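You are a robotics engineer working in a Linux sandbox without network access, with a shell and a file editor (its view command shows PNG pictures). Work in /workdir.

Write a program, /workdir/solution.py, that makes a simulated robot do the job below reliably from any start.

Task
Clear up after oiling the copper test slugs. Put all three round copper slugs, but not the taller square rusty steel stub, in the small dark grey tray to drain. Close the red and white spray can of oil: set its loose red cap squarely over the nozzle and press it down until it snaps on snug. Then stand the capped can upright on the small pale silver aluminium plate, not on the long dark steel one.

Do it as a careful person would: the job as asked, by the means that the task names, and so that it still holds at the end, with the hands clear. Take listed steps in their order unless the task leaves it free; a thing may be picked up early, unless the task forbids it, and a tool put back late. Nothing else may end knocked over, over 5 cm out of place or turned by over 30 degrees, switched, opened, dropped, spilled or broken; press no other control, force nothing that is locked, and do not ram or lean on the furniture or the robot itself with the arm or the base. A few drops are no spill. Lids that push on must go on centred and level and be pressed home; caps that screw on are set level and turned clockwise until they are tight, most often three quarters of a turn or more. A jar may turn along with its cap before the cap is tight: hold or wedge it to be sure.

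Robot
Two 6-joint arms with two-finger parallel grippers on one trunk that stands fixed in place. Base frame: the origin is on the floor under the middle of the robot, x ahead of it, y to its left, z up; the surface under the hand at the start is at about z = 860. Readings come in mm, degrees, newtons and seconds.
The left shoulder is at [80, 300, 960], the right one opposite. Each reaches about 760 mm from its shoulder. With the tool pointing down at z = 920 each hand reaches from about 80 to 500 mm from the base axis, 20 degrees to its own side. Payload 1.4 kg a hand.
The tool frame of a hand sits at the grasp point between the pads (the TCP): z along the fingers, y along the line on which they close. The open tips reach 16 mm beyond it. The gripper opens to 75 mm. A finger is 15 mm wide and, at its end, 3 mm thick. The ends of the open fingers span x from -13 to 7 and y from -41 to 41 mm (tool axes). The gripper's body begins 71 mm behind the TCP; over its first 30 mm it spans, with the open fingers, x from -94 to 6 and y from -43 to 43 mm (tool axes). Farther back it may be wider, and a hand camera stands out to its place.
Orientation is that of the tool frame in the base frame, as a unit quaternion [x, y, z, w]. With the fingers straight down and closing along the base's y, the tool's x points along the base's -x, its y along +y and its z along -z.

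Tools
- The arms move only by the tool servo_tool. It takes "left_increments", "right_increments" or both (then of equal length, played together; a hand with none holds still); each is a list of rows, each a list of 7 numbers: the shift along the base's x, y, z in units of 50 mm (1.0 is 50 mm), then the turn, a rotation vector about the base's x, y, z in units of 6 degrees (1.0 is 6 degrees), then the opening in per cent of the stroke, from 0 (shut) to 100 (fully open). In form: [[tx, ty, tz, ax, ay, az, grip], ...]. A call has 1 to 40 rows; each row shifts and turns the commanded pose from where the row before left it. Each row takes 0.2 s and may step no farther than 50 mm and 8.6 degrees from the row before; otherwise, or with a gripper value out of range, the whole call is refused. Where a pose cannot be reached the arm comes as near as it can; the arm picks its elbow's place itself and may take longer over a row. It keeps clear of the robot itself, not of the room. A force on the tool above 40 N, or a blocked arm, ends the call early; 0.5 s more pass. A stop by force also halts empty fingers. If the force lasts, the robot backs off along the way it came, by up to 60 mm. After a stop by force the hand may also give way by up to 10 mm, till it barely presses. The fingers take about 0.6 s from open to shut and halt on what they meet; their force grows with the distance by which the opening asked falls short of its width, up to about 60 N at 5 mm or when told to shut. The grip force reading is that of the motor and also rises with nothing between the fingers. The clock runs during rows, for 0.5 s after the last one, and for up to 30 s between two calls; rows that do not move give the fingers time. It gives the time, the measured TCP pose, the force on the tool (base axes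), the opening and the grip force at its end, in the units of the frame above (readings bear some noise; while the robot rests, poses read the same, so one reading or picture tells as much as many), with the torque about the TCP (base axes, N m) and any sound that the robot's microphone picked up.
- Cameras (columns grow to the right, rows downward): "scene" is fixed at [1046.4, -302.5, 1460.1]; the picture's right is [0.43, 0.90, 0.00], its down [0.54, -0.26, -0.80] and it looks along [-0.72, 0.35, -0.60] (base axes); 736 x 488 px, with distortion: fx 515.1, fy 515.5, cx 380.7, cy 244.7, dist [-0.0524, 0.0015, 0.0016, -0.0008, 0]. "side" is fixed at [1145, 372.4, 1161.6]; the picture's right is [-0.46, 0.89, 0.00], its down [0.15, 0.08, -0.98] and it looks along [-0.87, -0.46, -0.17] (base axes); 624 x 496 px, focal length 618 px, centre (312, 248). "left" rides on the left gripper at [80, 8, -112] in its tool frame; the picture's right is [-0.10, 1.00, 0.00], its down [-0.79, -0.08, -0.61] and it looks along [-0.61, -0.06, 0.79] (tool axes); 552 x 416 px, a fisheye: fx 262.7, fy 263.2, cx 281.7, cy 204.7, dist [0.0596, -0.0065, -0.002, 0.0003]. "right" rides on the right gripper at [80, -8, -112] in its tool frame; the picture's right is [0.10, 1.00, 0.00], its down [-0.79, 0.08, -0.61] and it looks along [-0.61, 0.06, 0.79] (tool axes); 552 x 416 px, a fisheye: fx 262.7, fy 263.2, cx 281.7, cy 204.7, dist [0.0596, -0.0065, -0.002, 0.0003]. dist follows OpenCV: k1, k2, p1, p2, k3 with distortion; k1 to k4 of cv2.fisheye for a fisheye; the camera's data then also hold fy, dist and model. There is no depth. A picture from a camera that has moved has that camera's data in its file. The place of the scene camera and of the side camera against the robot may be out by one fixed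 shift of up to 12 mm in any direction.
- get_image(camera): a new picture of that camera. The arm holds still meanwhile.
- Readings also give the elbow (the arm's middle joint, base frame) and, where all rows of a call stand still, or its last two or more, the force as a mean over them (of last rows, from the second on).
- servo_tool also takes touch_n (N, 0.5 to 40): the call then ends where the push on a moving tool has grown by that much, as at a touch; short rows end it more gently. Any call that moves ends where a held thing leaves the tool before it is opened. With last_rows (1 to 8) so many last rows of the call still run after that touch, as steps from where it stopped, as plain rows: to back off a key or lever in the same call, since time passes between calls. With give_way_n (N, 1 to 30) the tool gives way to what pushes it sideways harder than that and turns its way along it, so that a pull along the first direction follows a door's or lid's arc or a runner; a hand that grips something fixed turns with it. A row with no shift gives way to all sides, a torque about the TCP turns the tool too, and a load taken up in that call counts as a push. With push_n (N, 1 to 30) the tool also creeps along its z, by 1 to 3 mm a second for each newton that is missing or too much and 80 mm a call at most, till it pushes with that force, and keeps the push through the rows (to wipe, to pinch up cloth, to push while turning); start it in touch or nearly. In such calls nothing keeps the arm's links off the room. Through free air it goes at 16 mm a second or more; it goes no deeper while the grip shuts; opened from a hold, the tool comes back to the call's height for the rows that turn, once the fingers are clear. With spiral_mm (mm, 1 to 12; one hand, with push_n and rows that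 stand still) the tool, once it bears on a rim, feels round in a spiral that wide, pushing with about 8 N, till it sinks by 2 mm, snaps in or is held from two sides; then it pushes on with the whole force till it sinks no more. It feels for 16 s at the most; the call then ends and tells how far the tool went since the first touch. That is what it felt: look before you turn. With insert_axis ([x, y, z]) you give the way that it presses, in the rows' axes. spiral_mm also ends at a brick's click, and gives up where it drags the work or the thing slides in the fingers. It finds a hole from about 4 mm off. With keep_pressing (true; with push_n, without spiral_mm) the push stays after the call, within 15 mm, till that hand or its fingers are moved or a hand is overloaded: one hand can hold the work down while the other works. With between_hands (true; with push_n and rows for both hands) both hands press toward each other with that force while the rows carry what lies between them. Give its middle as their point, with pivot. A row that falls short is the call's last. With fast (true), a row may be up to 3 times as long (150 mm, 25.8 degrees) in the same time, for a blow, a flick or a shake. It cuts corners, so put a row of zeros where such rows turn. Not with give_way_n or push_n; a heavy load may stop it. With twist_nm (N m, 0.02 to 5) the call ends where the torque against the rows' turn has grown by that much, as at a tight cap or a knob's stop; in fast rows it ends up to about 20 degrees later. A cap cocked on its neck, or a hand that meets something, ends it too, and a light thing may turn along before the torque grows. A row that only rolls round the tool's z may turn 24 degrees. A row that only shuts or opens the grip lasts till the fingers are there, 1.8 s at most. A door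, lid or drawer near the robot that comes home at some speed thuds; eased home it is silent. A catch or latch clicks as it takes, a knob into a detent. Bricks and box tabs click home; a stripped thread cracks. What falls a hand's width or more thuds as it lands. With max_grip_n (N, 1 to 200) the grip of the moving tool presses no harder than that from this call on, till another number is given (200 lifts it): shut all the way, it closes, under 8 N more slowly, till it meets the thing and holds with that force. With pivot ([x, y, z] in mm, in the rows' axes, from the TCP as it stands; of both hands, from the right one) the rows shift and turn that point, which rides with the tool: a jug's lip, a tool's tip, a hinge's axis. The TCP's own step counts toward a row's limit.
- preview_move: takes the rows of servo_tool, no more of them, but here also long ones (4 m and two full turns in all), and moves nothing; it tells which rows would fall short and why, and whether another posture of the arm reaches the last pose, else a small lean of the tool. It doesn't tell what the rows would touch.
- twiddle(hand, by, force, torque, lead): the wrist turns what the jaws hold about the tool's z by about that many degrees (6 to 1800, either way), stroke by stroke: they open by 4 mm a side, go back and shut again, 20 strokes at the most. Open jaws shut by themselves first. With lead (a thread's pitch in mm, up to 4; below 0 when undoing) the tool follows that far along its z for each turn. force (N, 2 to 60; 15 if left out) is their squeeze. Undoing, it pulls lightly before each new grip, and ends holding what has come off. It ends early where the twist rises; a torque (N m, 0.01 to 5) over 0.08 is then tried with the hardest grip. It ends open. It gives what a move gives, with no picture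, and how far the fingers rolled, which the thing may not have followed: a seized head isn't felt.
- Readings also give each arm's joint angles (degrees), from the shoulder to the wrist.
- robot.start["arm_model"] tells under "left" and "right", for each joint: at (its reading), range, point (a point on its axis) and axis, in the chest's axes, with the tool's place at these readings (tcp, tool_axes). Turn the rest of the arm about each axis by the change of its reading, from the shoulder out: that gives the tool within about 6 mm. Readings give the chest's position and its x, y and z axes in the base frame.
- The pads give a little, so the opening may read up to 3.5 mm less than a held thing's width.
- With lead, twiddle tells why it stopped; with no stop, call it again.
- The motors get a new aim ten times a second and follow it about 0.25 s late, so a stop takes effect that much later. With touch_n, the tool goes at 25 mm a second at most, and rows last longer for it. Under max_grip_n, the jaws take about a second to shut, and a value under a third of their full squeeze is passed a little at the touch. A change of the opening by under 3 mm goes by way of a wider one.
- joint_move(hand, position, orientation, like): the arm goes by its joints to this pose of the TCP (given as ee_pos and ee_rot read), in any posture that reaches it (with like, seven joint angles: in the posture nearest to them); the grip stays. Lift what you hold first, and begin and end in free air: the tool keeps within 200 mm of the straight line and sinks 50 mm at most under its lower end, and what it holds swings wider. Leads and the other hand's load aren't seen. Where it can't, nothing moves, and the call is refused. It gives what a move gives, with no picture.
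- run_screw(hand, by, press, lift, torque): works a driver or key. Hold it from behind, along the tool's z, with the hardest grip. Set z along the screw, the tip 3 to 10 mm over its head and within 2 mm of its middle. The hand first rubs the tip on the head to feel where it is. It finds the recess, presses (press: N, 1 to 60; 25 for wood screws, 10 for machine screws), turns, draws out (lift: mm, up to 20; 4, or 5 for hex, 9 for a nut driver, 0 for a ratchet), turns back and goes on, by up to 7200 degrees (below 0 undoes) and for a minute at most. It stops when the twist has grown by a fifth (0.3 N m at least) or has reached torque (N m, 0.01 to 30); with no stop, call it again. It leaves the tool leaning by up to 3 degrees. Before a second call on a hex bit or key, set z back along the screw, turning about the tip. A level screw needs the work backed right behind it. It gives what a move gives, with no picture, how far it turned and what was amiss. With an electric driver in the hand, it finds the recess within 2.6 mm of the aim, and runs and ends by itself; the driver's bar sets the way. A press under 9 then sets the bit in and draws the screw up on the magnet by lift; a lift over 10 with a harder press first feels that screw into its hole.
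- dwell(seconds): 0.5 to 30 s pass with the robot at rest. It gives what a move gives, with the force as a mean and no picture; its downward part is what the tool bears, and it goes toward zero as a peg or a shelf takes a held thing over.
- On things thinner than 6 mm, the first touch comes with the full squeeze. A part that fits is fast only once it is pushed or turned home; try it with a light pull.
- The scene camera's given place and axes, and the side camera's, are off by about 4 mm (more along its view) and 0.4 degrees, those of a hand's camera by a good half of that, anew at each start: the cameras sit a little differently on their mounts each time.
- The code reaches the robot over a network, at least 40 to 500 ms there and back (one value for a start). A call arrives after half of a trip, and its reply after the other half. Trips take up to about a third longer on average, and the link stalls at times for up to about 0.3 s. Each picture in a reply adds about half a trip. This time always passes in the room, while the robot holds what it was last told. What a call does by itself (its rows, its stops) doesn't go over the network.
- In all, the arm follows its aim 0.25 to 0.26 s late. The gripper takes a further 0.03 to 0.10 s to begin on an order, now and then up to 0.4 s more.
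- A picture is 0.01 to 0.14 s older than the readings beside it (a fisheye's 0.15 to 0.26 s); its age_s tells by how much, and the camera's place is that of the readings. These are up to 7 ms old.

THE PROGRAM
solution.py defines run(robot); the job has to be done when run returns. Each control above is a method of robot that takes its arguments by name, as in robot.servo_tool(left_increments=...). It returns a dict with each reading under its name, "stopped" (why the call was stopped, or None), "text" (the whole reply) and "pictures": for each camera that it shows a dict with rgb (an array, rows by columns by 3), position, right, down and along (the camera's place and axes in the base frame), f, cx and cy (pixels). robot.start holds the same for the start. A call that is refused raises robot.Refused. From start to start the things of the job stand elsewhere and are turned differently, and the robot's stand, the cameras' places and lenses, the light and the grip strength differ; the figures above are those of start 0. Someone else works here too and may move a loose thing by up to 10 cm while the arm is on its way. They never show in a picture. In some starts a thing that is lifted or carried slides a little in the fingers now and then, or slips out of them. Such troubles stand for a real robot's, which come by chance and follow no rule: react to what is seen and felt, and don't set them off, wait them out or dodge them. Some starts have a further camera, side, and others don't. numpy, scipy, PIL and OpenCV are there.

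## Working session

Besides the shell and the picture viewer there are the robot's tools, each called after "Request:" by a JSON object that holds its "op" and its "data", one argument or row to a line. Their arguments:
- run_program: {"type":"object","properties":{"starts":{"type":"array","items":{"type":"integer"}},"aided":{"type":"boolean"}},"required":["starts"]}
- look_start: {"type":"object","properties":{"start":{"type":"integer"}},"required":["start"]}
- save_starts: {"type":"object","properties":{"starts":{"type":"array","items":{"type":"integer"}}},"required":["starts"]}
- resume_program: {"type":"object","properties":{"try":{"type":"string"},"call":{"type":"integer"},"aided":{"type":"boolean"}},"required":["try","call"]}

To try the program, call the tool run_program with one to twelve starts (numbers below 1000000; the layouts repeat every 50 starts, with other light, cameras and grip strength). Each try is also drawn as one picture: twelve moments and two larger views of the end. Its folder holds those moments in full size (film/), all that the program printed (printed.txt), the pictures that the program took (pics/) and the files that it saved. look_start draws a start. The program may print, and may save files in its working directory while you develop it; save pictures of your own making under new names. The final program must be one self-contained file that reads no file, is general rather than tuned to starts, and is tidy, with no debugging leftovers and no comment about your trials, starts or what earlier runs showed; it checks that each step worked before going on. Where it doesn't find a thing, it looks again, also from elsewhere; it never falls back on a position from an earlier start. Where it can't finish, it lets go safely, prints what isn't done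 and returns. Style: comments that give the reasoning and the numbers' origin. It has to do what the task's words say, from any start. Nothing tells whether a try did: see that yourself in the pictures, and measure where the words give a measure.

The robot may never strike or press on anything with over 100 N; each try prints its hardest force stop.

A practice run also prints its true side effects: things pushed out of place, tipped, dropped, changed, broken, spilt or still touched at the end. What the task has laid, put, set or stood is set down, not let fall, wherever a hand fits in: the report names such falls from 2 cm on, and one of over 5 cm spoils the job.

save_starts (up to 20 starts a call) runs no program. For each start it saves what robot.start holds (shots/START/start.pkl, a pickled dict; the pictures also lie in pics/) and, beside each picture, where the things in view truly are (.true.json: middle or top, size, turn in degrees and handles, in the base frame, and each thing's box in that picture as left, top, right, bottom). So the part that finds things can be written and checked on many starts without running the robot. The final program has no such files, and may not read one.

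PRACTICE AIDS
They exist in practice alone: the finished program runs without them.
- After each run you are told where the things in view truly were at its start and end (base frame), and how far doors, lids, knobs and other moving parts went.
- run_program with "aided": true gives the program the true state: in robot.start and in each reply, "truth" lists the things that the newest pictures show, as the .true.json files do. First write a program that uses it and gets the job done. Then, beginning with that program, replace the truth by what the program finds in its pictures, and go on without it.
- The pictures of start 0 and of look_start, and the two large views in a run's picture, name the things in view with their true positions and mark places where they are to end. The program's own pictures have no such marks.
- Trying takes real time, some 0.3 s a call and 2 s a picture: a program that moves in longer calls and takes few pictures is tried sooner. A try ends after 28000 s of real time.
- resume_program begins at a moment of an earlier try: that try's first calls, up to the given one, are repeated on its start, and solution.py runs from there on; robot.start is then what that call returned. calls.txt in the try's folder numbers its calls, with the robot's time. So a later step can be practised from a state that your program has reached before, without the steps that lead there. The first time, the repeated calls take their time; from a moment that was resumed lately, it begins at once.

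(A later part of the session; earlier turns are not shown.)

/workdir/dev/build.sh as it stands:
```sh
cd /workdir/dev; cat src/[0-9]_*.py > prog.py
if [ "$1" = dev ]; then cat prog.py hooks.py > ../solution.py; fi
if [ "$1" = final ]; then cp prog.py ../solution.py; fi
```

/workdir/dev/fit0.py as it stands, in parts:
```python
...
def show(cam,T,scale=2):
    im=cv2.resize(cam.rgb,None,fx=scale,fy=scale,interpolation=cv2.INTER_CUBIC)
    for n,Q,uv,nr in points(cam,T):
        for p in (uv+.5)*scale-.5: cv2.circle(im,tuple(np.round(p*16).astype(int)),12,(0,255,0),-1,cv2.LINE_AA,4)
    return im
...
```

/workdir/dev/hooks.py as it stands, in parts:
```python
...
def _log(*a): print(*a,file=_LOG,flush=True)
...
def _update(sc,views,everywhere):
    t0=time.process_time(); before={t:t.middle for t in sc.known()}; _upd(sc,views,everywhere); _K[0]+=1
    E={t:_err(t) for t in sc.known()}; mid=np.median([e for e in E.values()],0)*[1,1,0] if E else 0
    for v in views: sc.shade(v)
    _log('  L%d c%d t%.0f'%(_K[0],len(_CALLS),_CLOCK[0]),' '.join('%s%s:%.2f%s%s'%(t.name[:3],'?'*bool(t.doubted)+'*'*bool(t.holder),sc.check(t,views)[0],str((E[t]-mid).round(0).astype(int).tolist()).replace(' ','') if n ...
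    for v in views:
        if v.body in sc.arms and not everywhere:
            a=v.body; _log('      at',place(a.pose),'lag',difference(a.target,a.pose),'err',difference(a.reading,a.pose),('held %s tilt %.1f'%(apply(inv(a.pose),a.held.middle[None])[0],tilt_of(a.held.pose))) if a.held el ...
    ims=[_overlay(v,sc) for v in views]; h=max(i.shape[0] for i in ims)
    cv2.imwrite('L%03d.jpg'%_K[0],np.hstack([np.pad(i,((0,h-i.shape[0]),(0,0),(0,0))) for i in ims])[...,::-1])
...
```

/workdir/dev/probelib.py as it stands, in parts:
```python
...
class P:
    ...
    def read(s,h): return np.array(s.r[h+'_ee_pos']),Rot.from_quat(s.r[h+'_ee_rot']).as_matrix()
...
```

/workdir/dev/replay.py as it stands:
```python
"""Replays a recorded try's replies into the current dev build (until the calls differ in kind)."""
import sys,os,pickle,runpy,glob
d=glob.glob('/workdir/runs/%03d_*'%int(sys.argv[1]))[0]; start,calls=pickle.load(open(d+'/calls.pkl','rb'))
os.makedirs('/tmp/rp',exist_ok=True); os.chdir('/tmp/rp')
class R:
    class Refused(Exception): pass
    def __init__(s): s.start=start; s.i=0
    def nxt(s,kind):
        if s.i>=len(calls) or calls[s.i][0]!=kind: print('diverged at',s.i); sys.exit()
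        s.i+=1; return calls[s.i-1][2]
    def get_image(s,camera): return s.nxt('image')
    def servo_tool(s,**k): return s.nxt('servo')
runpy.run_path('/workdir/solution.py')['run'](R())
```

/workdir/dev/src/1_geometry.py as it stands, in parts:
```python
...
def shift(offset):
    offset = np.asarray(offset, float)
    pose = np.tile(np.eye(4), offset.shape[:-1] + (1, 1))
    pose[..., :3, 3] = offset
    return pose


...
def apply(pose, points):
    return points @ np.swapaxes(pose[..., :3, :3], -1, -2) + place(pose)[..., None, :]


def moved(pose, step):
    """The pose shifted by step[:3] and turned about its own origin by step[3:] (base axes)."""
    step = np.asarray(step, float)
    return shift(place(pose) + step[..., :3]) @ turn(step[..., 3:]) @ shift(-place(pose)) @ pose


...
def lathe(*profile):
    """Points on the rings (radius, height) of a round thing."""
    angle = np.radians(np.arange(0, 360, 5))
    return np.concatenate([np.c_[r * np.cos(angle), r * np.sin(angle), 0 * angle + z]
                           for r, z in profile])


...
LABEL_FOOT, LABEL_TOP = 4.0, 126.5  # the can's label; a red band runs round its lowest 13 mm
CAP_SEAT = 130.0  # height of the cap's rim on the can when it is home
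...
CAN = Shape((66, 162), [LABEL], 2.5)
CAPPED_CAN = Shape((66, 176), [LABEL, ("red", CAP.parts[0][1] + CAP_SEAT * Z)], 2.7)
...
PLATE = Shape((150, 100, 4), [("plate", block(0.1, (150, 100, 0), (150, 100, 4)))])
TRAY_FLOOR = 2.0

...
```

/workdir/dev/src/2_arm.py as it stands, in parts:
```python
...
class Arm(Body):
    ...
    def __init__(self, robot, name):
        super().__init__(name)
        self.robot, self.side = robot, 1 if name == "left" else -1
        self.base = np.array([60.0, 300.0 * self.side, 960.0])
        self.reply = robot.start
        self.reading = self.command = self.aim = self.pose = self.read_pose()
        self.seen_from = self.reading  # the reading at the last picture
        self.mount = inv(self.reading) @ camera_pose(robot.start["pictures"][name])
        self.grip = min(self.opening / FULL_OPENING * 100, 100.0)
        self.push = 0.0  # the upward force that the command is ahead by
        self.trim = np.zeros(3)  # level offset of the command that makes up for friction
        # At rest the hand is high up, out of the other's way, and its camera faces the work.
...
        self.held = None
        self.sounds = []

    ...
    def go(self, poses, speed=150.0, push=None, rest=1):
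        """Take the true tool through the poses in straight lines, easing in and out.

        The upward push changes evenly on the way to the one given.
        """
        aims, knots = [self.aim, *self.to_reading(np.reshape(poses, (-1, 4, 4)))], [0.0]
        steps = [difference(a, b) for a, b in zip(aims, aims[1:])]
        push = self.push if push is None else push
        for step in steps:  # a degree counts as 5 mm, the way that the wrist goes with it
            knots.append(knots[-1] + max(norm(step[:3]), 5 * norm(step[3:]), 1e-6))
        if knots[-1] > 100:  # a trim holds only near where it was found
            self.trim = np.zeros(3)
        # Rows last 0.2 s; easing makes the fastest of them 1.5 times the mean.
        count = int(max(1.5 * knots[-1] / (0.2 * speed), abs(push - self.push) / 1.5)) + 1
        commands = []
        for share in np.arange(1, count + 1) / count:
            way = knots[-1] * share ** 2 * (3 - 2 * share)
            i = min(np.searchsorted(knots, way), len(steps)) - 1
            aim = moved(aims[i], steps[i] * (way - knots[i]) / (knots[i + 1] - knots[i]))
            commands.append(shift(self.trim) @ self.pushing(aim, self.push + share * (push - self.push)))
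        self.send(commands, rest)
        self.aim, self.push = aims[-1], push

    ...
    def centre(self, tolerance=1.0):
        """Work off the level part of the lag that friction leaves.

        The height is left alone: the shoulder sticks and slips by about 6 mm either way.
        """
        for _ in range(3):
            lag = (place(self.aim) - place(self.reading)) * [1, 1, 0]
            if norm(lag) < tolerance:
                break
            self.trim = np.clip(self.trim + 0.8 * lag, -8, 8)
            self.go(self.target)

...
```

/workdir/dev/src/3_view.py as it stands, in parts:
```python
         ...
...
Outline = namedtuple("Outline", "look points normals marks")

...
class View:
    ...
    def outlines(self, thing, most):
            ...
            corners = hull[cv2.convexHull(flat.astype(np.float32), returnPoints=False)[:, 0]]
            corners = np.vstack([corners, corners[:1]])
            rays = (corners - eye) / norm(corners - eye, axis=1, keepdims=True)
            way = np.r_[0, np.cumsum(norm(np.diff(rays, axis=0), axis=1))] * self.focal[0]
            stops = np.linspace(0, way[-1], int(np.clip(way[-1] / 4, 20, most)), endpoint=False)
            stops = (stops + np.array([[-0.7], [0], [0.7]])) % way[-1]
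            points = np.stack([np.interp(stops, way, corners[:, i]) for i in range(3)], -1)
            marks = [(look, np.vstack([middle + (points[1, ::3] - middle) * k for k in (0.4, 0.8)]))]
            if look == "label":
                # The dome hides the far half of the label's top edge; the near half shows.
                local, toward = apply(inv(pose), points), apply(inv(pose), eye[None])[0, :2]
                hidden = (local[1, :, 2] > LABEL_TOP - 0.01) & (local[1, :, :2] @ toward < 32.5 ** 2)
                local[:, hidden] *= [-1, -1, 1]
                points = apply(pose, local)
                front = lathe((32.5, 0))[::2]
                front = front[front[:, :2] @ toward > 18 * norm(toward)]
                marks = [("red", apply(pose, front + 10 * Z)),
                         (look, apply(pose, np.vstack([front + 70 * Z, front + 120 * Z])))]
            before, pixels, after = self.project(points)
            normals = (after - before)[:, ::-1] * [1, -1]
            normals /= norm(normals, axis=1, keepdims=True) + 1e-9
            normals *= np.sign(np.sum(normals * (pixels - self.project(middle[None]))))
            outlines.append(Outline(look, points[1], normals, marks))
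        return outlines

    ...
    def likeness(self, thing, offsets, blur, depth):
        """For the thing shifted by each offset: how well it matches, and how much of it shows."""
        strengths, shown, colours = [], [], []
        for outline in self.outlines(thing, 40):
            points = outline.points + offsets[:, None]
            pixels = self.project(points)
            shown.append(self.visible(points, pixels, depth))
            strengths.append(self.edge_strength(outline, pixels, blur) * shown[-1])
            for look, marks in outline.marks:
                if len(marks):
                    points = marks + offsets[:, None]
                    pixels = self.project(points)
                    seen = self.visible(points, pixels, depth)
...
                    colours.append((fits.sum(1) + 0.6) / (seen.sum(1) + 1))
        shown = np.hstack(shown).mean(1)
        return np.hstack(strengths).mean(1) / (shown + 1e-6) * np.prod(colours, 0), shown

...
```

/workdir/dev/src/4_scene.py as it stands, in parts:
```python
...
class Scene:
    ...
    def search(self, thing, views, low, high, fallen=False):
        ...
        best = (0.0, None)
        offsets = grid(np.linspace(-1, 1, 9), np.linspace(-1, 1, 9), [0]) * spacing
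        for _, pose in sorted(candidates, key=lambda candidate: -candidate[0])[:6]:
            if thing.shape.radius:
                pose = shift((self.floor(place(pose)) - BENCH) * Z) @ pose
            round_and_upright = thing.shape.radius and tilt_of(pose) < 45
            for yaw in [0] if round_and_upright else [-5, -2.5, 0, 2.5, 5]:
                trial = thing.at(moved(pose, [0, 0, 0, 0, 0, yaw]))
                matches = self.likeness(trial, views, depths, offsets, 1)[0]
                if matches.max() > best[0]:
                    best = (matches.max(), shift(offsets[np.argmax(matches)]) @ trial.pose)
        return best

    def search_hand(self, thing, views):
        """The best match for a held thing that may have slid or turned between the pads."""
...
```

```bash
cd /workdir/dev; export OMP_NUM_THREADS=1 OPENBLAS_NUM_THREADS=1
python - <<'E'
def sub(p,a,b):
    s=open(p).read(); assert a in s,(p,a); open(p,'w').write(s.replace(a,b))
def between(p,a,b,new):
    s=open(p).read(); i=s.index(a); j=s.index(b,i); open(p,'w').write(s[:i]+new+s[j:])
sub('src/1_geometry.py','TRAY_FLOOR = 2.0','TRAY_FLOOR = 4.0')
between('src/3_view.py','            if look == "label":\n                # The dome','            before, pixels, after','''            if thing.shape in (CAN, CAPPED_CAN):
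                # Of the label's top edge and of the cap's rim only the near halves show.
                local, toward = apply(inv(pose), points), apply(inv(pose), eye[None])[0] * [1, 1, 0]
                toward /= norm(toward)
                hidden = ((local[1, :, 2] > LABEL_TOP - 0.01) & (local[1, :, 2] < CAP_SEAT + 0.01)
                          & (local[1] @ toward < 0))
                local[:, hidden] -= 2 * (local[:, hidden] @ toward)[..., None] * toward
                points = apply(pose, local)
                front = lathe((32.5, 0))[::2]
                front = front[front @ toward > 18]
                marks = [(kind, apply(pose, np.vstack([front + height * Z for height in heights])))
                         for kind, heights in CAN_MARKS[look]]
''')
sub('src/3_view.py','Outline = namedtuple','''# The colours on the can's near side, and their heights, for the label and for the cap.
CAN_MARKS = {"label": [("red", [10]), ("label", [70, 120])], "red": [("red", [140, 165])]}
Outline = namedtuple''')
sub('src/3_view.py','(fits.sum(1) + 0.6) / (seen.sum(1) + 1)','(fits.sum(1) + 0.8) / (seen.sum(1) + 1)')
sub('src/4_scene.py','''            matches = self.likeness(trial, views, depths, offsets, 1)[0]
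            if matches.max() > best[0]:
                best = (matches.max(), shift(offsets[np.argmax(matches)]) @ trial.pose)
        return best

    def recognise''','''            # The farther it is supposed to have gone, the better the match has to be.
            matches = (self.likeness(trial, views, depths, offsets, 1)[0]
                       * (1 - 0.01 * norm(offsets, axis=1) - 0.005 * abs(angle)))
            if matches.max() > best[0]:
                best = (matches.max(), shift(offsets[np.argmax(matches)]) @ trial.pose)
        return best

    def recognise''')
sub('src/2_arm.py','''        commands = []
        for share''','''        commands, aim = [], self.aim
        for share''')
sub('src/2_arm.py','''            aim = moved(aims[i], steps[i] * (way - knots[i]) / (knots[i + 1] - knots[i]))
''','''            before, aim = aim, moved(aims[i], steps[i] * (way - knots[i]) / (knots[i + 1] - knots[i]))
            # Friction leaves a rising tool about 8 mm low.
            self.trim[2] = np.clip(self.trim[2] + (aim - before)[2, 3], 0, 8)
''')
sub('src/2_arm.py','''            self.trim = np.zeros(3)
        # Rows last''','''            self.trim[:2] = 0
        # Rows last''')
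sub('src/2_arm.py',"self.trim = np.clip(self.trim + 0.8 * lag, -8, 8)","self.trim = np.clip(self.trim + 0.8 * lag, -8, 8)")
sub('src/2_arm.py',"# level offset of the command that makes up for friction","# offset of the command that makes up for friction")
# compact log
sub('hooks.py',"    _log('  L%d c%d","    _log('  L%d c%d")
E
sh build.sh dev; python t_fake.py "[0,1]"; python replay.py 010_start0 2>&1 | tail -1; sed -i "s|'/workdir/runs/%03d_\*'%int(sys.argv\[1\])|'/workdir/runs/%s*'%sys.argv[1]|" replay.py;  python replay.py 010_start0; grep -E "L3[0-9]" /tmp/rp/log.txt | cut -c1-150
```

```text
(0, [], 84, '135s robot', 35, '7s', '')
(1, [], 101, '169s robot', 40, '12s', '')
ValueError: invalid literal for int() with base 10: '010_start0'
diverged at 37
```

```bash
cd /workdir/dev; ls; wc -l src/*; cat build.sh; cat src/1_geometry.py src/2_arm.py
```

```text
build.sh
cols.py
common.py
finger.py
fit0.py
fixedcams.pkl
geo.py
hooks.py
kin.py
mk.sh
mount.py
probe1.py
probe2.py
probe3.py
probelib.py
prof.py
prog.py
replay.py
shapes.py
src
t1.py
t_detect.py
t_fake.py
t_park.py
t_park2.py
t_plan.py
t_tray.py
v.py
  237 src/1_geometry.py
  212 src/2_arm.py
  220 src/3_view.py
  302 src/4_scene.py
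  264 src/5_planner.py
  236 src/6_job.py
 1471 total
cd /workdir/dev; cat src/[0-9]_*.py > prog.py
if [ "$1" = dev ]; then cat prog.py hooks.py > ../solution.py; fi
if [ "$1" = final ]; then cp prog.py ../solution.py; fi
"""Clear up after oiling: the slugs go into the tray, the cap onto the can, the can onto the plate.

Three facts about the robot shape this program:

* A hand is truly some degrees and up to 15 mm away from where it is read.  So every
  picture is fitted to models of the things, and one Kalman filter corrects the hands,
  the fixed cameras and the things together (Scene).
* With the fingers straight down the arms reach neither the top of the can nor the far
  half of the bench.  So the hands lean forward, and a search chooses the arm, lean and
  heading that keep the hand, its camera and the wrist clear of everything (Planner).
* The joints are soft, the wrist most of all.  So a weight is carried, and the cap is
  pressed, by commanding each joint ahead by its torque over its stiffness (Arm).

Units: mm, degrees, N.  Poses are 4 x 4 matrices in the base frame.
"""
import copy
import itertools
from collections import namedtuple

import cv2
import numpy as np
from numpy.linalg import inv, norm
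from scipy.spatial.transform import Rotation

# ---------------------------------------------------------------- poses

BENCH = 860.0  # height of the bench top, from the task
X, Y, Z = np.eye(3)


def shift(offset):
    offset = np.asarray(offset, float)
    pose = np.tile(np.eye(4), offset.shape[:-1] + (1, 1))
    pose[..., :3, 3] = offset
    return pose


def turn(rotvec):
    rotvec = np.asarray(rotvec, float)
    pose = np.tile(np.eye(4), rotvec.shape[:-1] + (1, 1))
    matrices = Rotation.from_rotvec(rotvec.reshape(-1, 3), degrees=True).as_matrix()
    pose[..., :3, :3] = matrices.reshape(rotvec.shape[:-1] + (3, 3))
    return pose


def about(axis, degrees):
    return turn(np.multiply.outer(degrees, axis))


def place(pose):
    return pose[..., :3, 3]


def apply(pose, points):
    return points @ np.swapaxes(pose[..., :3, :3], -1, -2) + place(pose)[..., None, :]


def moved(pose, step):
    """The pose shifted by step[:3] and turned about its own origin by step[3:] (base axes)."""
    step = np.asarray(step, float)
    return shift(place(pose) + step[..., :3]) @ turn(step[..., 3:]) @ shift(-place(pose)) @ pose


def difference(start, end):
    """The step for which moved(start, step) is end."""
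    rotation = Rotation.from_matrix(end[..., :3, :3] @ np.swapaxes(start[..., :3, :3], -1, -2))
    return np.concatenate([place(end) - place(start), rotation.as_rotvec(degrees=True)], -1)


def tool_pose(point, heading, lean):
    """Jaws closing level; the fingers lean from straight down toward the heading."""
    return shift(point) @ about(Z, heading) @ about(Y, 180 - np.asarray(lean, float))


def heading_of(pose):
    return bearing(pose[..., :3, 1]) - 90


def bearing(way):
    return np.degrees(np.arctan2(way[..., 1], way[..., 0]))


def tilt_of(pose):
    return np.degrees(np.arccos(np.clip(pose[..., 2, 2], -1, 1)))


def grid(*axes):
    return np.stack(np.meshgrid(*axes, indexing="ij"), -1).reshape(-1, len(axes)).astype(float)


def ramp(value, zero, one):
    return np.clip((value - zero) / (one - zero), 0, 1)


# ---------------------------------------------------------------- the things


def lathe(*profile):
    """Points on the rings (radius, height) of a round thing."""
    angle = np.radians(np.arange(0, 360, 5))
    return np.concatenate([np.c_[r * np.cos(angle), r * np.sin(angle), 0 * angle + z]
                           for r, z in profile])


def rounded(radius, foot, top, fillet):
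    """A cylinder with a rounded top edge."""
    return lathe((radius, foot), *[(radius - fillet + fillet * np.cos(a),
                                    top - fillet + fillet * np.sin(a))
                                   for a in np.radians([0, 22, 45, 68, 90])])


def block(corner, *levels):
    """Points on the round-cornered rectangles (length, width, height) of a square thing."""
    angle = np.radians(np.arange(7.5, 360, 15))
    way = np.c_[np.cos(angle), np.sin(angle)]
    return np.concatenate([np.c_[np.sign(way) * (np.array([a, b]) / 2 - corner) + corner * way,
                                 0 * angle + z] for a, b, z in levels])


class Shape:
    """A model with its origin under its middle.  Parts are (look, points of a convex hull)."""

    def __init__(self, size, parts, weight=0.0, wall=0.0):
        self.radius = size[0] / 2 if len(size) == 2 else None  # None for square things
        self.half = np.array([size[0], size[-2], size[-1]]) / 2
        self.height, self.parts, self.weight, self.wall = size[-1], parts, weight, wall
        # Points all over the surface, 5 to 7 mm apart, for masks and for clearances.
        counts = np.ceil(self.half / 3.5).astype(int) + 1
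        points = grid(*[np.linspace(-h, h, n) for h, n in zip(self.half, counts)])
        points[:, 2] += self.half[2]
        reach = np.maximum(norm(points[:, :2], axis=1, keepdims=True), 1e-9)
        if self.radius:
            points[:, :2] *= np.minimum(1, self.radius / reach)
        self.skin = points[np.abs(self.distance(points)) < 1]

    def distance(self, points):
        """Signed distance to the solid; for a tray, to its walls."""
        if self.radius:
            side = np.hypot(points[..., 0], points[..., 1]) - self.radius
        else:
            a, b = np.abs(points[..., 0]) - self.half[0], np.abs(points[..., 1]) - self.half[1]
            side = np.hypot(np.maximum(a, 0), np.maximum(b, 0)) + np.minimum(np.maximum(a, b), 0)
        if self.wall:
            side = np.maximum(side, -side - self.wall)
        end = np.abs(points[..., 2] - self.half[2]) - self.half[2]
        return (np.hypot(np.maximum(side, 0), np.maximum(end, 0))
                + np.minimum(np.maximum(side, end), 0))


def slug_shape(diameter, height):
    # Solid copper weighs 8.96 g/ccm; the edges are rounded by about 2 mm.
    weight = np.pi * diameter ** 2 / 4 * height * 8.96e-6 * 9.81
    return Shape((diameter, height), [("copper", rounded(diameter / 2 - 0.3, 0.8, height, 2))],
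                 weight)


# Sizes as measured on the things.  The two small slugs are 30 and 34 mm tall, which the
# fixed cameras can hardly tell apart, so one model serves for both.
TALL_SLUG, SMALL_SLUG = slug_shape(34, 58), slug_shape(29, 32)
LABEL_FOOT, LABEL_TOP = 4.0, 126.5  # the can's label; a red band runs round its lowest 13 mm
CAP_SEAT = 130.0  # height of the cap's rim on the can when it is home
LABEL = ("label", lathe((32.5, LABEL_FOOT), (32.5, LABEL_TOP)))
CAP = Shape((66, 46), [("red", rounded(32.5, 0, 45.5, 5))], 0.2)
CAN = Shape((66, 162), [LABEL], 2.5)
CAPPED_CAN = Shape((66, 176), [LABEL, ("red", CAP.parts[0][1] + CAP_SEAT * Z)], 2.7)
STUB = Shape((32, 32, 112), [("rust", block(1, (31.5, 31.5, 0), (31.5, 31.5, 112))),
                             ("steel", block(1, (31.5, 31.5, 112)))])
# The tray's rim is a light line, so its inner edge is the one that shows all the way round.
TRAY = Shape((160, 120, 35), [("tray", block(8, (153, 113, 35))),
                              ("tray", block(8, (152, 112, 0), (153, 113, 35)))], wall=5)
PLATE = Shape((150, 100, 4), [("plate", block(0.1, (150, 100, 0), (150, 100, 4)))])
TRAY_FLOOR = 4.0


class Body:
    """Anything whose pose is estimated.  A held thing's pose is kept relative to the hand."""

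    def __init__(self, name, pose=None):
        self.name, self.local, self.holder = name, pose, None

    @property
    def pose(self):
        return self.local if self.holder is None else self.holder.pose @ self.local

    @pose.setter
    def pose(self, pose):
        self.local = pose if self.holder is None else inv(self.holder.pose) @ pose


class Thing(Body):
    def __init__(self, name, shape):
        super().__init__(name)
        self.shape = shape
        self.doubted = False  # the newest pictures show its place, but not the thing

    @property
    def known(self):
        return self.local is not None

    @property
    def middle(self):
        return place(self.pose) + self.shape.half[2] * self.pose[:3, 2]

    @property
    def lying(self):
        return 45 < tilt_of(self.pose) < 135

    @property
    def rest_height(self):
        """Height of its middle over what it rests on."""
        return self.shape.radius if self.lying else self.shape.half[2]

    @property
    def levelling(self):
        """The least turn after which it rests flat."""
        axis = self.pose[:3, 2]
        flat = axis * ([1, 1, 0] if self.lying else Z)
        return turn(Rotation.align_vectors(flat, axis)[0].as_rotvec(degrees=True))

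    def at(self, pose):
        """A copy that stands elsewhere."""
        other = copy.copy(self)
        other.holder, other.local = None, pose
        return other

    def distance(self, points):
        return self.shape.distance((points - place(self.pose)) @ self.pose[:3, :3])

    def covers(self, point, margin):
        """Whether a point lies over this square thing, at least margin inside its edge."""
        local = (point - place(self.pose)) @ self.pose[:3, :3]
        return np.all(np.abs(local[..., :2]) < self.shape.half[:2] - margin, -1)

    def spheres(self):
        return apply(self.pose, self.shape.skin), np.full(len(self.shape.skin), 4.0)


# ---------------------------------------------------------------- the arms

# The chain as robot.start["arm_model"] gives it, with angles counted from a straight, upright
# arm: base yaw, shoulder, elbow, wrist pitch, wrist yaw, roll.
SHOULDER_OUT, UPPER_ARM, FOREARM, WRIST = 20.0, 264.0, 252.2, 74.0
WRIST_TO_TCP = np.array([44.0, 0.0, 166.5])
JOINT_AXES = np.array([Z, Y, Y, Y, X, Z])
# The joints' ranges less 4 degrees.  The elbow stays bent, as a straight one jerks.
JOINT_LOW = np.array([-140, -84, 14, -70, -84, -114])
JOINT_HIGH = np.array([140, 114, 157, 98, 84, 114])
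STIFFNESS = np.array([80, 80, 80, 10, 10, 10])  # N m/rad: read force against joint lag
FULL_OPENING = 75.0

# A finger as the hand camera shows it: tool z, x of its far edge, thickness.  The near edge
# runs straight along x = 7.
FINGER = np.array([[15, -6, 3], [12, -8.3, 3], [0, -17.5, 5], [-10, -23.5, 7.2], [-20, -30, 10.8],
                   [-30, -36.5, 14.8], [-50, -55, 23.3], [-71, -85, 24]])[::-1]


def finger_spheres():
    """Spheres (x, y, z, r) that fill one finger out to its back; its pad lies at y = 0."""
    spheres, z = [], 12.5
    while z > -72:
        far, thickness = (np.interp(z, FINGER[:, 0], FINGER[:, i]) for i in (1, 2))
        r = max(thickness / 2, 3.5)
        count = int((7 - far - 2 * r) / (2 * r)) + 2
        spheres += [(x, thickness - r, z, r) for x in np.linspace(7 - r, far + r, count)]
        z -= 1.5 * r
    return np.array(spheres)


def rod(start, end, radius, count):
    return np.c_[np.linspace(start, end, count), np.full(count, radius)]


FINGER_SPHERES = finger_spheres()
# The gripper's body as the task gives it, and the motor behind it as the pictures show it.
BODY_SPHERES = np.vstack([np.c_[grid(np.linspace(-80, -8, 4), np.linspace(-32, 32, 4), [-87]),
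                                np.full(16, 18)], rod([-44, 0, -120], [-44, 0, -166], 32, 3)])
# Upper arm, forearm and wrist link, each in the frame of the joint before it.
LINK_SPHERES = {1: rod(0 * Z, UPPER_ARM * Z, 50, 8), 2: rod(-25 * X, FOREARM * Z, 42, 9),
                3: np.vstack([rod(0 * Z, WRIST * Z, 38, 3), rod([-40, 0, WRIST], [-72, 0, WRIST], 40, 2)])}


class Setback(Exception):
    """A step went wrong, so that the job has to be looked at afresh."""


class Arm(Body):
    """One arm.  Its pose is the estimate of where the tool truly is."""

    def __init__(self, robot, name):
        super().__init__(name)
        self.robot, self.side = robot, 1 if name == "left" else -1
        self.base = np.array([60.0, 300.0 * self.side, 960.0])
        self.reply = robot.start
        self.reading = self.command = self.aim = self.pose = self.read_pose()
        self.seen_from = self.reading  # the reading at the last picture
        self.mount = inv(self.reading) @ camera_pose(robot.start["pictures"][name])
        self.grip = min(self.opening / FULL_OPENING * 100, 100.0)
        self.push = 0.0  # the upward force that the command is ahead by
        self.trim = np.zeros(3)  # offset of the command that makes up for friction
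        # At rest the hand is high up, out of the other's way, and its camera faces the work.
        self.rest = tool_pose([310, 275 * self.side, 1120], -30 * self.side, 40)
        self.held = None
        self.sounds = []

    def read_pose(self):
        rotation = Rotation.from_quat(self.reply[self.name + "_ee_rot"])
        return shift(self.reply[self.name + "_ee_pos"]) @ turn(rotation.as_rotvec(degrees=True))

    @property
    def opening(self):
        return self.reply[self.name + "_opening"]

    # ---- kinematics

    def joints(self, poses):
        """Joint angles for tool poses, and how many degrees they stay inside their ranges."""
        wrist = place(poses) - poses[..., :3, :3] @ WRIST_TO_TCP - self.base
        yaw = np.arctan2(wrist[..., 1], wrist[..., 0])
        axes = about(Z, -np.degrees(yaw)) @ poses
        pitch = np.arctan2(axes[..., 0, 2], axes[..., 2, 2]) % (2 * np.pi)
        out = np.hypot(wrist[..., 0], wrist[..., 1]) - SHOULDER_OUT - WRIST * np.sin(pitch)
        up = wrist[..., 2] - WRIST * np.cos(pitch)
        cosine = (out ** 2 + up ** 2 - UPPER_ARM ** 2 - FOREARM ** 2) / (2 * UPPER_ARM * FOREARM)
        elbow = np.arccos(np.clip(cosine, -1, 1))
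        shoulder = np.arctan2(out, up) - np.arctan2(FOREARM * np.sin(elbow),
                                                    UPPER_ARM + FOREARM * np.cos(elbow))
        angles = np.degrees(np.stack([yaw, shoulder, elbow, pitch - shoulder - elbow,
                                      -np.arcsin(np.clip(axes[..., 1, 2], -1, 1)),
                                      np.arctan2(axes[..., 1, 0], axes[..., 1, 1])], -1))
        return angles, np.minimum(angles - JOINT_LOW, JOINT_HIGH - angles).min(-1)

    def slack(self, poses):
        """The room that the joints have at true tool poses; a degree counts as 2 mm."""
        return 2 * self.joints(self.to_reading(poses))[1]

    def frames(self, angles):
        """The frames of the six joints, and last that of the tool."""
        offsets = [self.base, SHOULDER_OUT * X, UPPER_ARM * Z, FOREARM * Z, WRIST * Z, 0 * Z]
        frames = [np.eye(4)]
        for i, offset in enumerate(offsets):
            frames.append(frames[-1] @ shift(offset) @ about(JOINT_AXES[i], angles[..., i]))
        return frames[1:] + [frames[-1] @ shift(WRIST_TO_TCP)]

    def pushing(self, poses, force):
        """The commands under which the tool stays at the poses and pushes upward with the force.

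        Merely aiming lower would bend the soft wrist alone, and so shove the tool forward.
        """
        angles = self.joints(poses)[0]
        *joints, tool = self.frames(angles)
        levers = np.stack([np.cross(frame[..., :3, :3] @ axis, place(tool) - place(frame))[..., 2]
                           for frame, axis in zip(joints, JOINT_AXES)], -1) / 1000
        return poses @ inv(tool) @ self.frames(angles + np.degrees(levers * force / STIFFNESS))[-1]

    def finger_spheres(self, poses, opening):
        one = FINGER_SPHERES[:, :3] + opening / 2 * Y
        return apply(poses, np.vstack([one, one * [1, -1, 1]])), np.tile(FINGER_SPHERES[:, 3], 2)

    def other_spheres(self, poses, camera=True):
        """The gripper's body, the links and the hand camera: a 22 mm cube on a rod."""
        hand = BODY_SPHERES
        if camera:
            middle = place(self.mount) - 10 * self.mount[:3, 2]
            hand = np.vstack([hand, rod([-15, 0, -128], middle, 7, 8), [*middle, 14]])
        frames = self.frames(self.joints(poses)[0])
        groups = [(poses, hand)] + [(frames[i], link) for i, link in LINK_SPHERES.items()]
        return (np.concatenate([apply(frame, group[:, :3]) for frame, group in groups], -2),
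                np.concatenate([group[:, 3] for _, group in groups]))

    # ---- motion

    def to_reading(self, poses):
        """What the arm will read when the tool is truly at these poses."""
        return poses @ (inv(self.pose) @ self.reading)

    def note(self, reply):
        self.reply = reply
        reading = self.read_pose()
        self.pose, self.reading = self.pose @ inv(self.reading) @ reading, reading
        if reply.get("heard"):
            self.sounds.append(str(reply["heard"]))

    def send(self, commands, rest, **options):
        """Play command poses, one a row, and then some rows at rest."""
        rows, last = [], self.command
        for command in commands:
            step = difference(last, command)
            # A row may step 50 mm and 8.6 degrees, given in units of 50 mm and 6 degrees.
            count = int(max(norm(step[:3]) / 48, norm(step[3:]) / 8)) + 1
            rows += [[*(step[:3] / 50 / count), *(step[3:] / 6 / count), self.grip]] * count
            last = command
        rows += [[0.0] * 6 + [self.grip]] * rest
        for first in range(0, len(rows), 40):
            part = [[float(value) for value in row] for row in rows[first:first + 40]]
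            self.note(self.robot.servo_tool(**{self.name + "_increments": part}, **options))
            if self.reply["stopped"]:
                # After a stop the robot takes the measured pose as its command.
                self.command = self.aim = self.reading
                self.push, self.trim = 0.0, np.zeros(3)
                raise Setback(self.reply["stopped"])
        self.command = last

    def go(self, poses, speed=150.0, push=None, rest=1):
        """Take the true tool through the poses in straight lines, easing in and out.

        The upward push changes evenly on the way to the one given.
        """
        aims, knots = [self.aim, *self.to_reading(np.reshape(poses, (-1, 4, 4)))], [0.0]
        steps = [difference(a, b) for a, b in zip(aims, aims[1:])]
        push = self.push if push is None else push
        for step in steps:  # a degree counts as 5 mm, the way that the wrist goes with it
            knots.append(knots[-1] + max(norm(step[:3]), 5 * norm(step[3:]), 1e-6))
        if knots[-1] > 100:  # a trim holds only near where it was found
            self.trim[:2] = 0
        # Rows last 0.2 s; easing makes the fastest of them 1.5 times the mean.
        count = int(max(1.5 * knots[-1] / (0.2 * speed), abs(push - self.push) / 1.5)) + 1
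        commands, aim = [], self.aim
        for share in np.arange(1, count + 1) / count:
            way = knots[-1] * share ** 2 * (3 - 2 * share)
            i = min(np.searchsorted(knots, way), len(steps)) - 1
            before, aim = aim, moved(aims[i], steps[i] * (way - knots[i]) / (knots[i + 1] - knots[i]))
            # Friction leaves a rising tool about 8 mm low.
            self.trim[2] = np.clip(self.trim[2] + (aim - before)[2, 3], 0, 8)
            commands.append(shift(self.trim) @ self.pushing(aim, self.push + share * (push - self.push)))
        self.send(commands, rest)
        self.aim, self.push = aims[-1], push

    @property
    def target(self):
        """The true pose that the arm was last sent to."""
        return self.aim @ inv(self.reading) @ self.pose

    def centre(self, tolerance=1.0):
        """Work off the level part of the lag that friction leaves.

        The height is left alone: the shoulder sticks and slips by about 6 mm either way.
        """
        for _ in range(3):
            lag = (place(self.aim) - place(self.reading)) * [1, 1, 0]
            if norm(lag) < tolerance:
                break
            self.trim = np.clip(self.trim + 0.8 * lag, -8, 8)
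            self.go(self.target)

    def set_opening(self, width, **options):
        self.grip = float(np.clip(width / FULL_OPENING * 100, 0, 100))
        self.send([], 5, **options)
```

```bash
cd /workdir/dev; cat src/3_view.py
```

```text
# ---------------------------------------------------------------- pictures

# For each look: the plane in which its outline shows, the step there that counts as a clear
# edge, and whether the thing may be lighter or darker than what is behind it.
EDGES = {"copper": ("orange", 12, False), "red": ("red", 20, False), "tray": ("dark", 7, False),
         "rust": ("dark", 7, True), "steel": ("dark", 7, True), "plate": ("dark", 5, True), "label": ("dark", 5, True)}
# The colours on the can's near side, and their heights, for the label and for the cap.
CAN_MARKS = {"label": [("red", [10]), ("label", [70, 120])], "red": [("red", [140, 165])]}
Outline = namedtuple("Outline", "look points normals marks")


def camera_pose(picture):
    pose = shift(picture["position"])
    axes = np.array([picture["right"], picture["down"], picture["along"]]).T
    pose[:3, :3] = Rotation.from_matrix(axes).as_matrix()
    return pose


def sample(plane, pixels):
    """The plane's values at the pixels.  OpenCV takes these as an image of limited size."""
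    count = pixels.size // 2
    flat = np.zeros((count // 512 + 1, 512, 2), np.float32)
    flat.reshape(-1, 2)[:count] = pixels.reshape(-1, 2)
    values = cv2.remap(plane, flat, None, cv2.INTER_LINEAR, borderMode=cv2.BORDER_REPLICATE)
    return values.reshape(-1, *plane.shape[2:])[:count].reshape(pixels.shape[:-1] + plane.shape[2:])


class View:
    """A picture, and the body (a hand or a fixed camera) that it was taken from."""

    def __init__(self, picture, body, mount):
        self.body, self.mount = body, mount
        self.focal = np.array([picture["f"], picture.get("fy", picture["f"])])
        self.centre = np.array([picture["cx"], picture["cy"]])
        self.fisheye = picture.get("model") == "fisheye"
        self.lens = np.r_[picture.get("dist", []), np.zeros(5)]
        self.rgb = picture["rgb"]
        self.height, self.width = self.rgb.shape[:2]
        self.slopes, self.depths = {}, {}
        self.read_colours()

    def read_colours(self):
        rgb = cv2.GaussianBlur(self.rgb.astype(np.float32), (0, 0), 0.7)
        # The bench is grey: its median colour gives the white balance and the light level.
        pixels = self.project(grid(np.arange(450, 800, 10), np.arange(-400, 400, 10), [BENCH]))
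        pixels = pixels[self.inside(pixels)]
        bench = sample(rgb, pixels) if len(pixels) > 50 else rgb[::8, ::8].reshape(-1, 3)
        bench = bench[bench.mean(1) >= np.percentile(bench.mean(1), 30)] + 1
        r, g, b = cv2.split(rgb / np.median(bench / bench.mean(1, keepdims=True), 0))
        light = (r + g + b) / 3 / np.median(bench.mean(1))
        self.planes = {"orange": r - b, "red": r - g, "dark": -60 * np.log(g + 15)}
        # Measured ranges of warmth and hue: copper 0.27 to 0.53 and 0.25 to 0.35, the cap over
        # 0.5 and about 0, rust 0.15 to 0.3 and 0.3 to 0.4.  Tray and plate are grey; the tray has
        # under 0.9 of the bench's light, the aluminium 1.0 to 1.5, the steel plate about 0.75.
        warmth, hue = (r - b) / (r + 10), (g - b) / (np.abs(r - b) + 3)
        brown, grey = ramp(hue, 0.12, 0.2) * ramp(hue, 0.52, 0.42), ramp(warmth, 0.2, 0.08)
        self.colours = {
            "copper": ramp(warmth, 0.2, 0.34) * brown,
            "red": ramp(warmth, 0.2, 0.45) * ramp(hue, 0.2, 0.1),
            "rust": 0.4 + 0.6 * ramp(warmth, 0.08, 0.18) * ramp(warmth, 0.42, 0.32) * brown,
            "label": ramp(warmth, 0.4, 0.2) * ramp(light, 0.25, 0.5),
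            "steel": np.ones_like(grey),  # the stub's sawn top mirrors whatever is above it
            "tray": grey * ramp(light, 1.3, 0.85),
            "plate": grey * ramp(light, 0.65, 0.95)}

    @property
    def pose(self):
        return self.body.pose @ self.mount

    def project(self, points, pose=None):
        pose = self.pose if pose is None else pose
        x, y, z = np.moveaxis((points - place(pose)[..., None, :]) @ pose[..., :3, :3], -1, 0)
        k = self.lens
        if self.fisheye:
            across = np.hypot(x, y) + 1e-9
            angle = np.minimum(np.arctan2(across, z), 1.6)
            a2 = angle * angle
            gain = angle * (1 + a2 * (k[0] + a2 * (k[1] + a2 * (k[2] + a2 * k[3])))) / across
            u, v = x * gain, y * gain
        else:
            x, y = x / np.maximum(z, 1), y / np.maximum(z, 1)
            r2 = np.minimum(x * x + y * y, 2)
            gain = 1 + r2 * (k[0] + r2 * (k[1] + r2 * k[4]))
            u = x * gain + 2 * k[2] * x * y + k[3] * (r2 + 2 * x * x)
            v = y * gain + 2 * k[3] * x * y + k[2] * (r2 + 2 * y * y)
        return np.stack([u, v], -1) * self.focal + self.centre

    def inside(self, pixels):
        u, v = pixels[..., 0], pixels[..., 1]
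        inside = (u > 3) & (v > 3) & (u < self.width - 4) & (v < self.height - 4)
        if self.fisheye:  # its picture is black beyond about 1.1 focal lengths
            inside &= np.hypot(u - self.centre[0], v - self.centre[1]) < 1.08 * self.focal[0]
        return inside

    def shade(self, name, points, radii):
        """Note how far away a solid is in each pixel that it covers, at half resolution."""
        ranges = norm(points - place(self.pose), axis=1)
        pixels = np.clip(self.project(points) / 2, -999, 999).round().astype(int)
        sizes = np.ceil(self.focal[0] / 2 * radii / np.maximum(ranges, radii)).astype(int)
        ahead = (points - place(self.pose)) @ self.pose[:3, 2] > 0
        depth = np.full(((self.height + 1) // 2, (self.width + 1) // 2), np.inf, np.float32)
        for i in np.argsort(-ranges):
            if ahead[i]:
                cv2.circle(depth, tuple(pixels[i].tolist()), int(sizes[i]), float(ranges[i]), -1)
        self.depths[name] = depth

    def depth_without(self, thing):
        return np.minimum.reduce([d for name, d in self.depths.items() if name != thing.name])

    def visible(self, points, pixels, depth):
        u, v = (np.clip(pixels[..., i] / 2, 0, depth.shape[1 - i] - 1).astype(int) for i in (0, 1))
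        return self.inside(pixels) & (norm(points - place(self.pose), axis=-1) < depth[v, u] + 5)

    def outlines(self, thing, most):
        """For each part: points along its outline, their outward normals in the picture,
        and (look, points) that ought to show that look's colour."""
        eye, pose, outlines = place(self.pose), thing.pose, []
        for look, hull in thing.shape.parts:
            hull = apply(pose, hull)
            middle = hull.mean(0)
            axes = np.linalg.svd((middle - eye)[None])[2]  # along and across the line of sight
            rays = (hull - eye) @ axes.T
            flat = 1000 * rays[:, 1:] / np.maximum(np.abs(rays[:, :1]), 1)
            corners = hull[cv2.convexHull(flat.astype(np.float32), returnPoints=False)[:, 0]]
            corners = np.vstack([corners, corners[:1]])
            rays = (corners - eye) / norm(corners - eye, axis=1, keepdims=True)
            way = np.r_[0, np.cumsum(norm(np.diff(rays, axis=0), axis=1))] * self.focal[0]
            stops = np.linspace(0, way[-1], int(np.clip(way[-1] / 4, 20, most)), endpoint=False)
            stops = (stops + np.array([[-0.7], [0], [0.7]])) % way[-1]
            points = np.stack([np.interp(stops, way, corners[:, i]) for i in range(3)], -1)
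            marks = [(look, np.vstack([middle + (points[1, ::3] - middle) * k for k in (0.4, 0.8)]))]
            if thing.shape in (CAN, CAPPED_CAN):
                # Of the label's top edge and of the cap's rim only the near halves show.
                local, toward = apply(inv(pose), points), apply(inv(pose), eye[None])[0] * [1, 1, 0]
                toward /= norm(toward)
                hidden = ((local[1, :, 2] > LABEL_TOP - 0.01) & (local[1, :, 2] < CAP_SEAT + 0.01)
                          & (local[1] @ toward < 0))
                local[:, hidden] -= 2 * (local[:, hidden] @ toward)[..., None] * toward
                points = apply(pose, local)
                front = lathe((32.5, 0))[::2]
                front = front[front @ toward > 18]
                marks = [(kind, apply(pose, np.vstack([front + height * Z for height in heights])))
                         for kind, heights in CAN_MARKS[look]]
            before, pixels, after = self.project(points)
            normals = (after - before)[:, ::-1] * [1, -1]
            normals /= norm(normals, axis=1, keepdims=True) + 1e-9
            normals *= np.sign(np.sum(normals * (pixels - self.project(middle[None]))))
            outlines.append(Outline(look, points[1], normals, marks))
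        return outlines

    def edge_strength(self, outline, pixels, blur):
        """From 0 to 1: whether an edge of the right kind and direction runs through the pixels."""
        plane, clear, either_way = EDGES[outline.look]
        if (plane, blur) not in self.slopes:
            smooth = cv2.GaussianBlur(self.planes[plane], (0, 0), blur)
            slope = np.dstack([cv2.Sobel(smooth, -1, 1, 0), cv2.Sobel(smooth, -1, 0, 1)]) / 8
            self.slopes[plane, blur] = slope * (2.5 * blur + 1)  # scaled to the step's height
        slope = sample(self.slopes[plane, blur], pixels)
        across = -np.sum(slope * outline.normals, -1)
        along = np.sum(slope * outline.normals[:, ::-1] * [1, -1], -1)
        step = np.maximum((np.abs(across) if either_way else across) - 1.5 * np.abs(along), 0)
        return step / (step + 0.5 * clear)

    def likeness(self, thing, offsets, blur, depth):
        """For the thing shifted by each offset: how well it matches, and how much of it shows."""
        strengths, shown, colours = [], [], []
        for outline in self.outlines(thing, 40):
            points = outline.points + offsets[:, None]
            pixels = self.project(points)
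            shown.append(self.visible(points, pixels, depth))
            strengths.append(self.edge_strength(outline, pixels, blur) * shown[-1])
            for look, marks in outline.marks:
                if len(marks):
                    points = marks + offsets[:, None]
                    pixels = self.project(points)
                    seen = self.visible(points, pixels, depth)
                    fits = sample(self.colours[look], pixels) * seen
                    colours.append((fits.sum(1) + 0.8) / (seen.sum(1) + 1))
        shown = np.hstack(shown).mean(1)
        return np.hstack(strengths).mean(1) / (shown + 1e-6) * np.prod(colours, 0), shown

    def find_edges(self, thing, reach):
        """Outline points, the pixels that each moves across the outline per mm of shift,
        and how many pixels outward the edge in the picture lies."""
        depth, found = self.depth_without(thing), []
        offsets = np.arange(-reach, reach + 0.1, 0.25)
        for outline in self.outlines(thing, 120):
            plane, clear, either_way = EDGES[outline.look]
            points, normals = outline.points, outline.normals
            pixels = self.project(points)
            lines = pixels[:, None] + offsets[:, None] * normals[:, None]
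            # Five lines side by side quieten the grain.
            steps = 0
            for aside in np.arange(-2, 3)[:, None, None] * normals[:, ::-1] * [1, -1]:
                inner, outer = (sample(self.planes[plane],
                                       lines + (aside + k * normals)[:, None]) for k in (-1, 1))
                steps = steps + (inner - outer) / 5
            steps = np.abs(steps) if either_way else steps
            peaks = np.zeros_like(steps)
            peaks[:, 1:-1] = steps[:, 1:-1] * (steps[:, 1:-1] >= np.maximum(steps[:, :-2], steps[:, 2:]))
            best = np.argmax(peaks * np.exp(-(offsets / reach) ** 2), 1)
            good = self.visible(points, pixels, depth) & (peaks[np.arange(len(best)), best] > 0.4 * clear)
            gains = np.stack([np.sum((self.project(points + axis) - pixels) * normals, 1)
                              for axis in (X, Y, Z)], 1)
            found.append((points[good], gains[good], offsets[best][good]))
        return found

    def finger_offset(self, arm):
        """How far along the tool's y the open fingers lie from where the camera's data put them."""
        z = np.linspace(-22, 4, 14)
        shifts = grid(np.arange(-8, 8.1, 1), np.arange(-7, 7.1, 0.25), [0])
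        steps = 0
        for side in (-1, 1):  # the pads' far edges stand dark against what lies beyond
            edge = np.c_[np.interp(z, FINGER[:, 0], FINGER[:, 1]), 0 * z + side * arm.opening / 2, z]
            inner, outer = (sample(self.planes["dark"], self.project(
                edge + shifts[:, None] + k * side * Y, self.mount)) for k in (0.8, -0.8))
            steps = steps + np.tanh((inner - outer) / 40).mean(1)
        return shifts[np.argmax(steps), 1]
```

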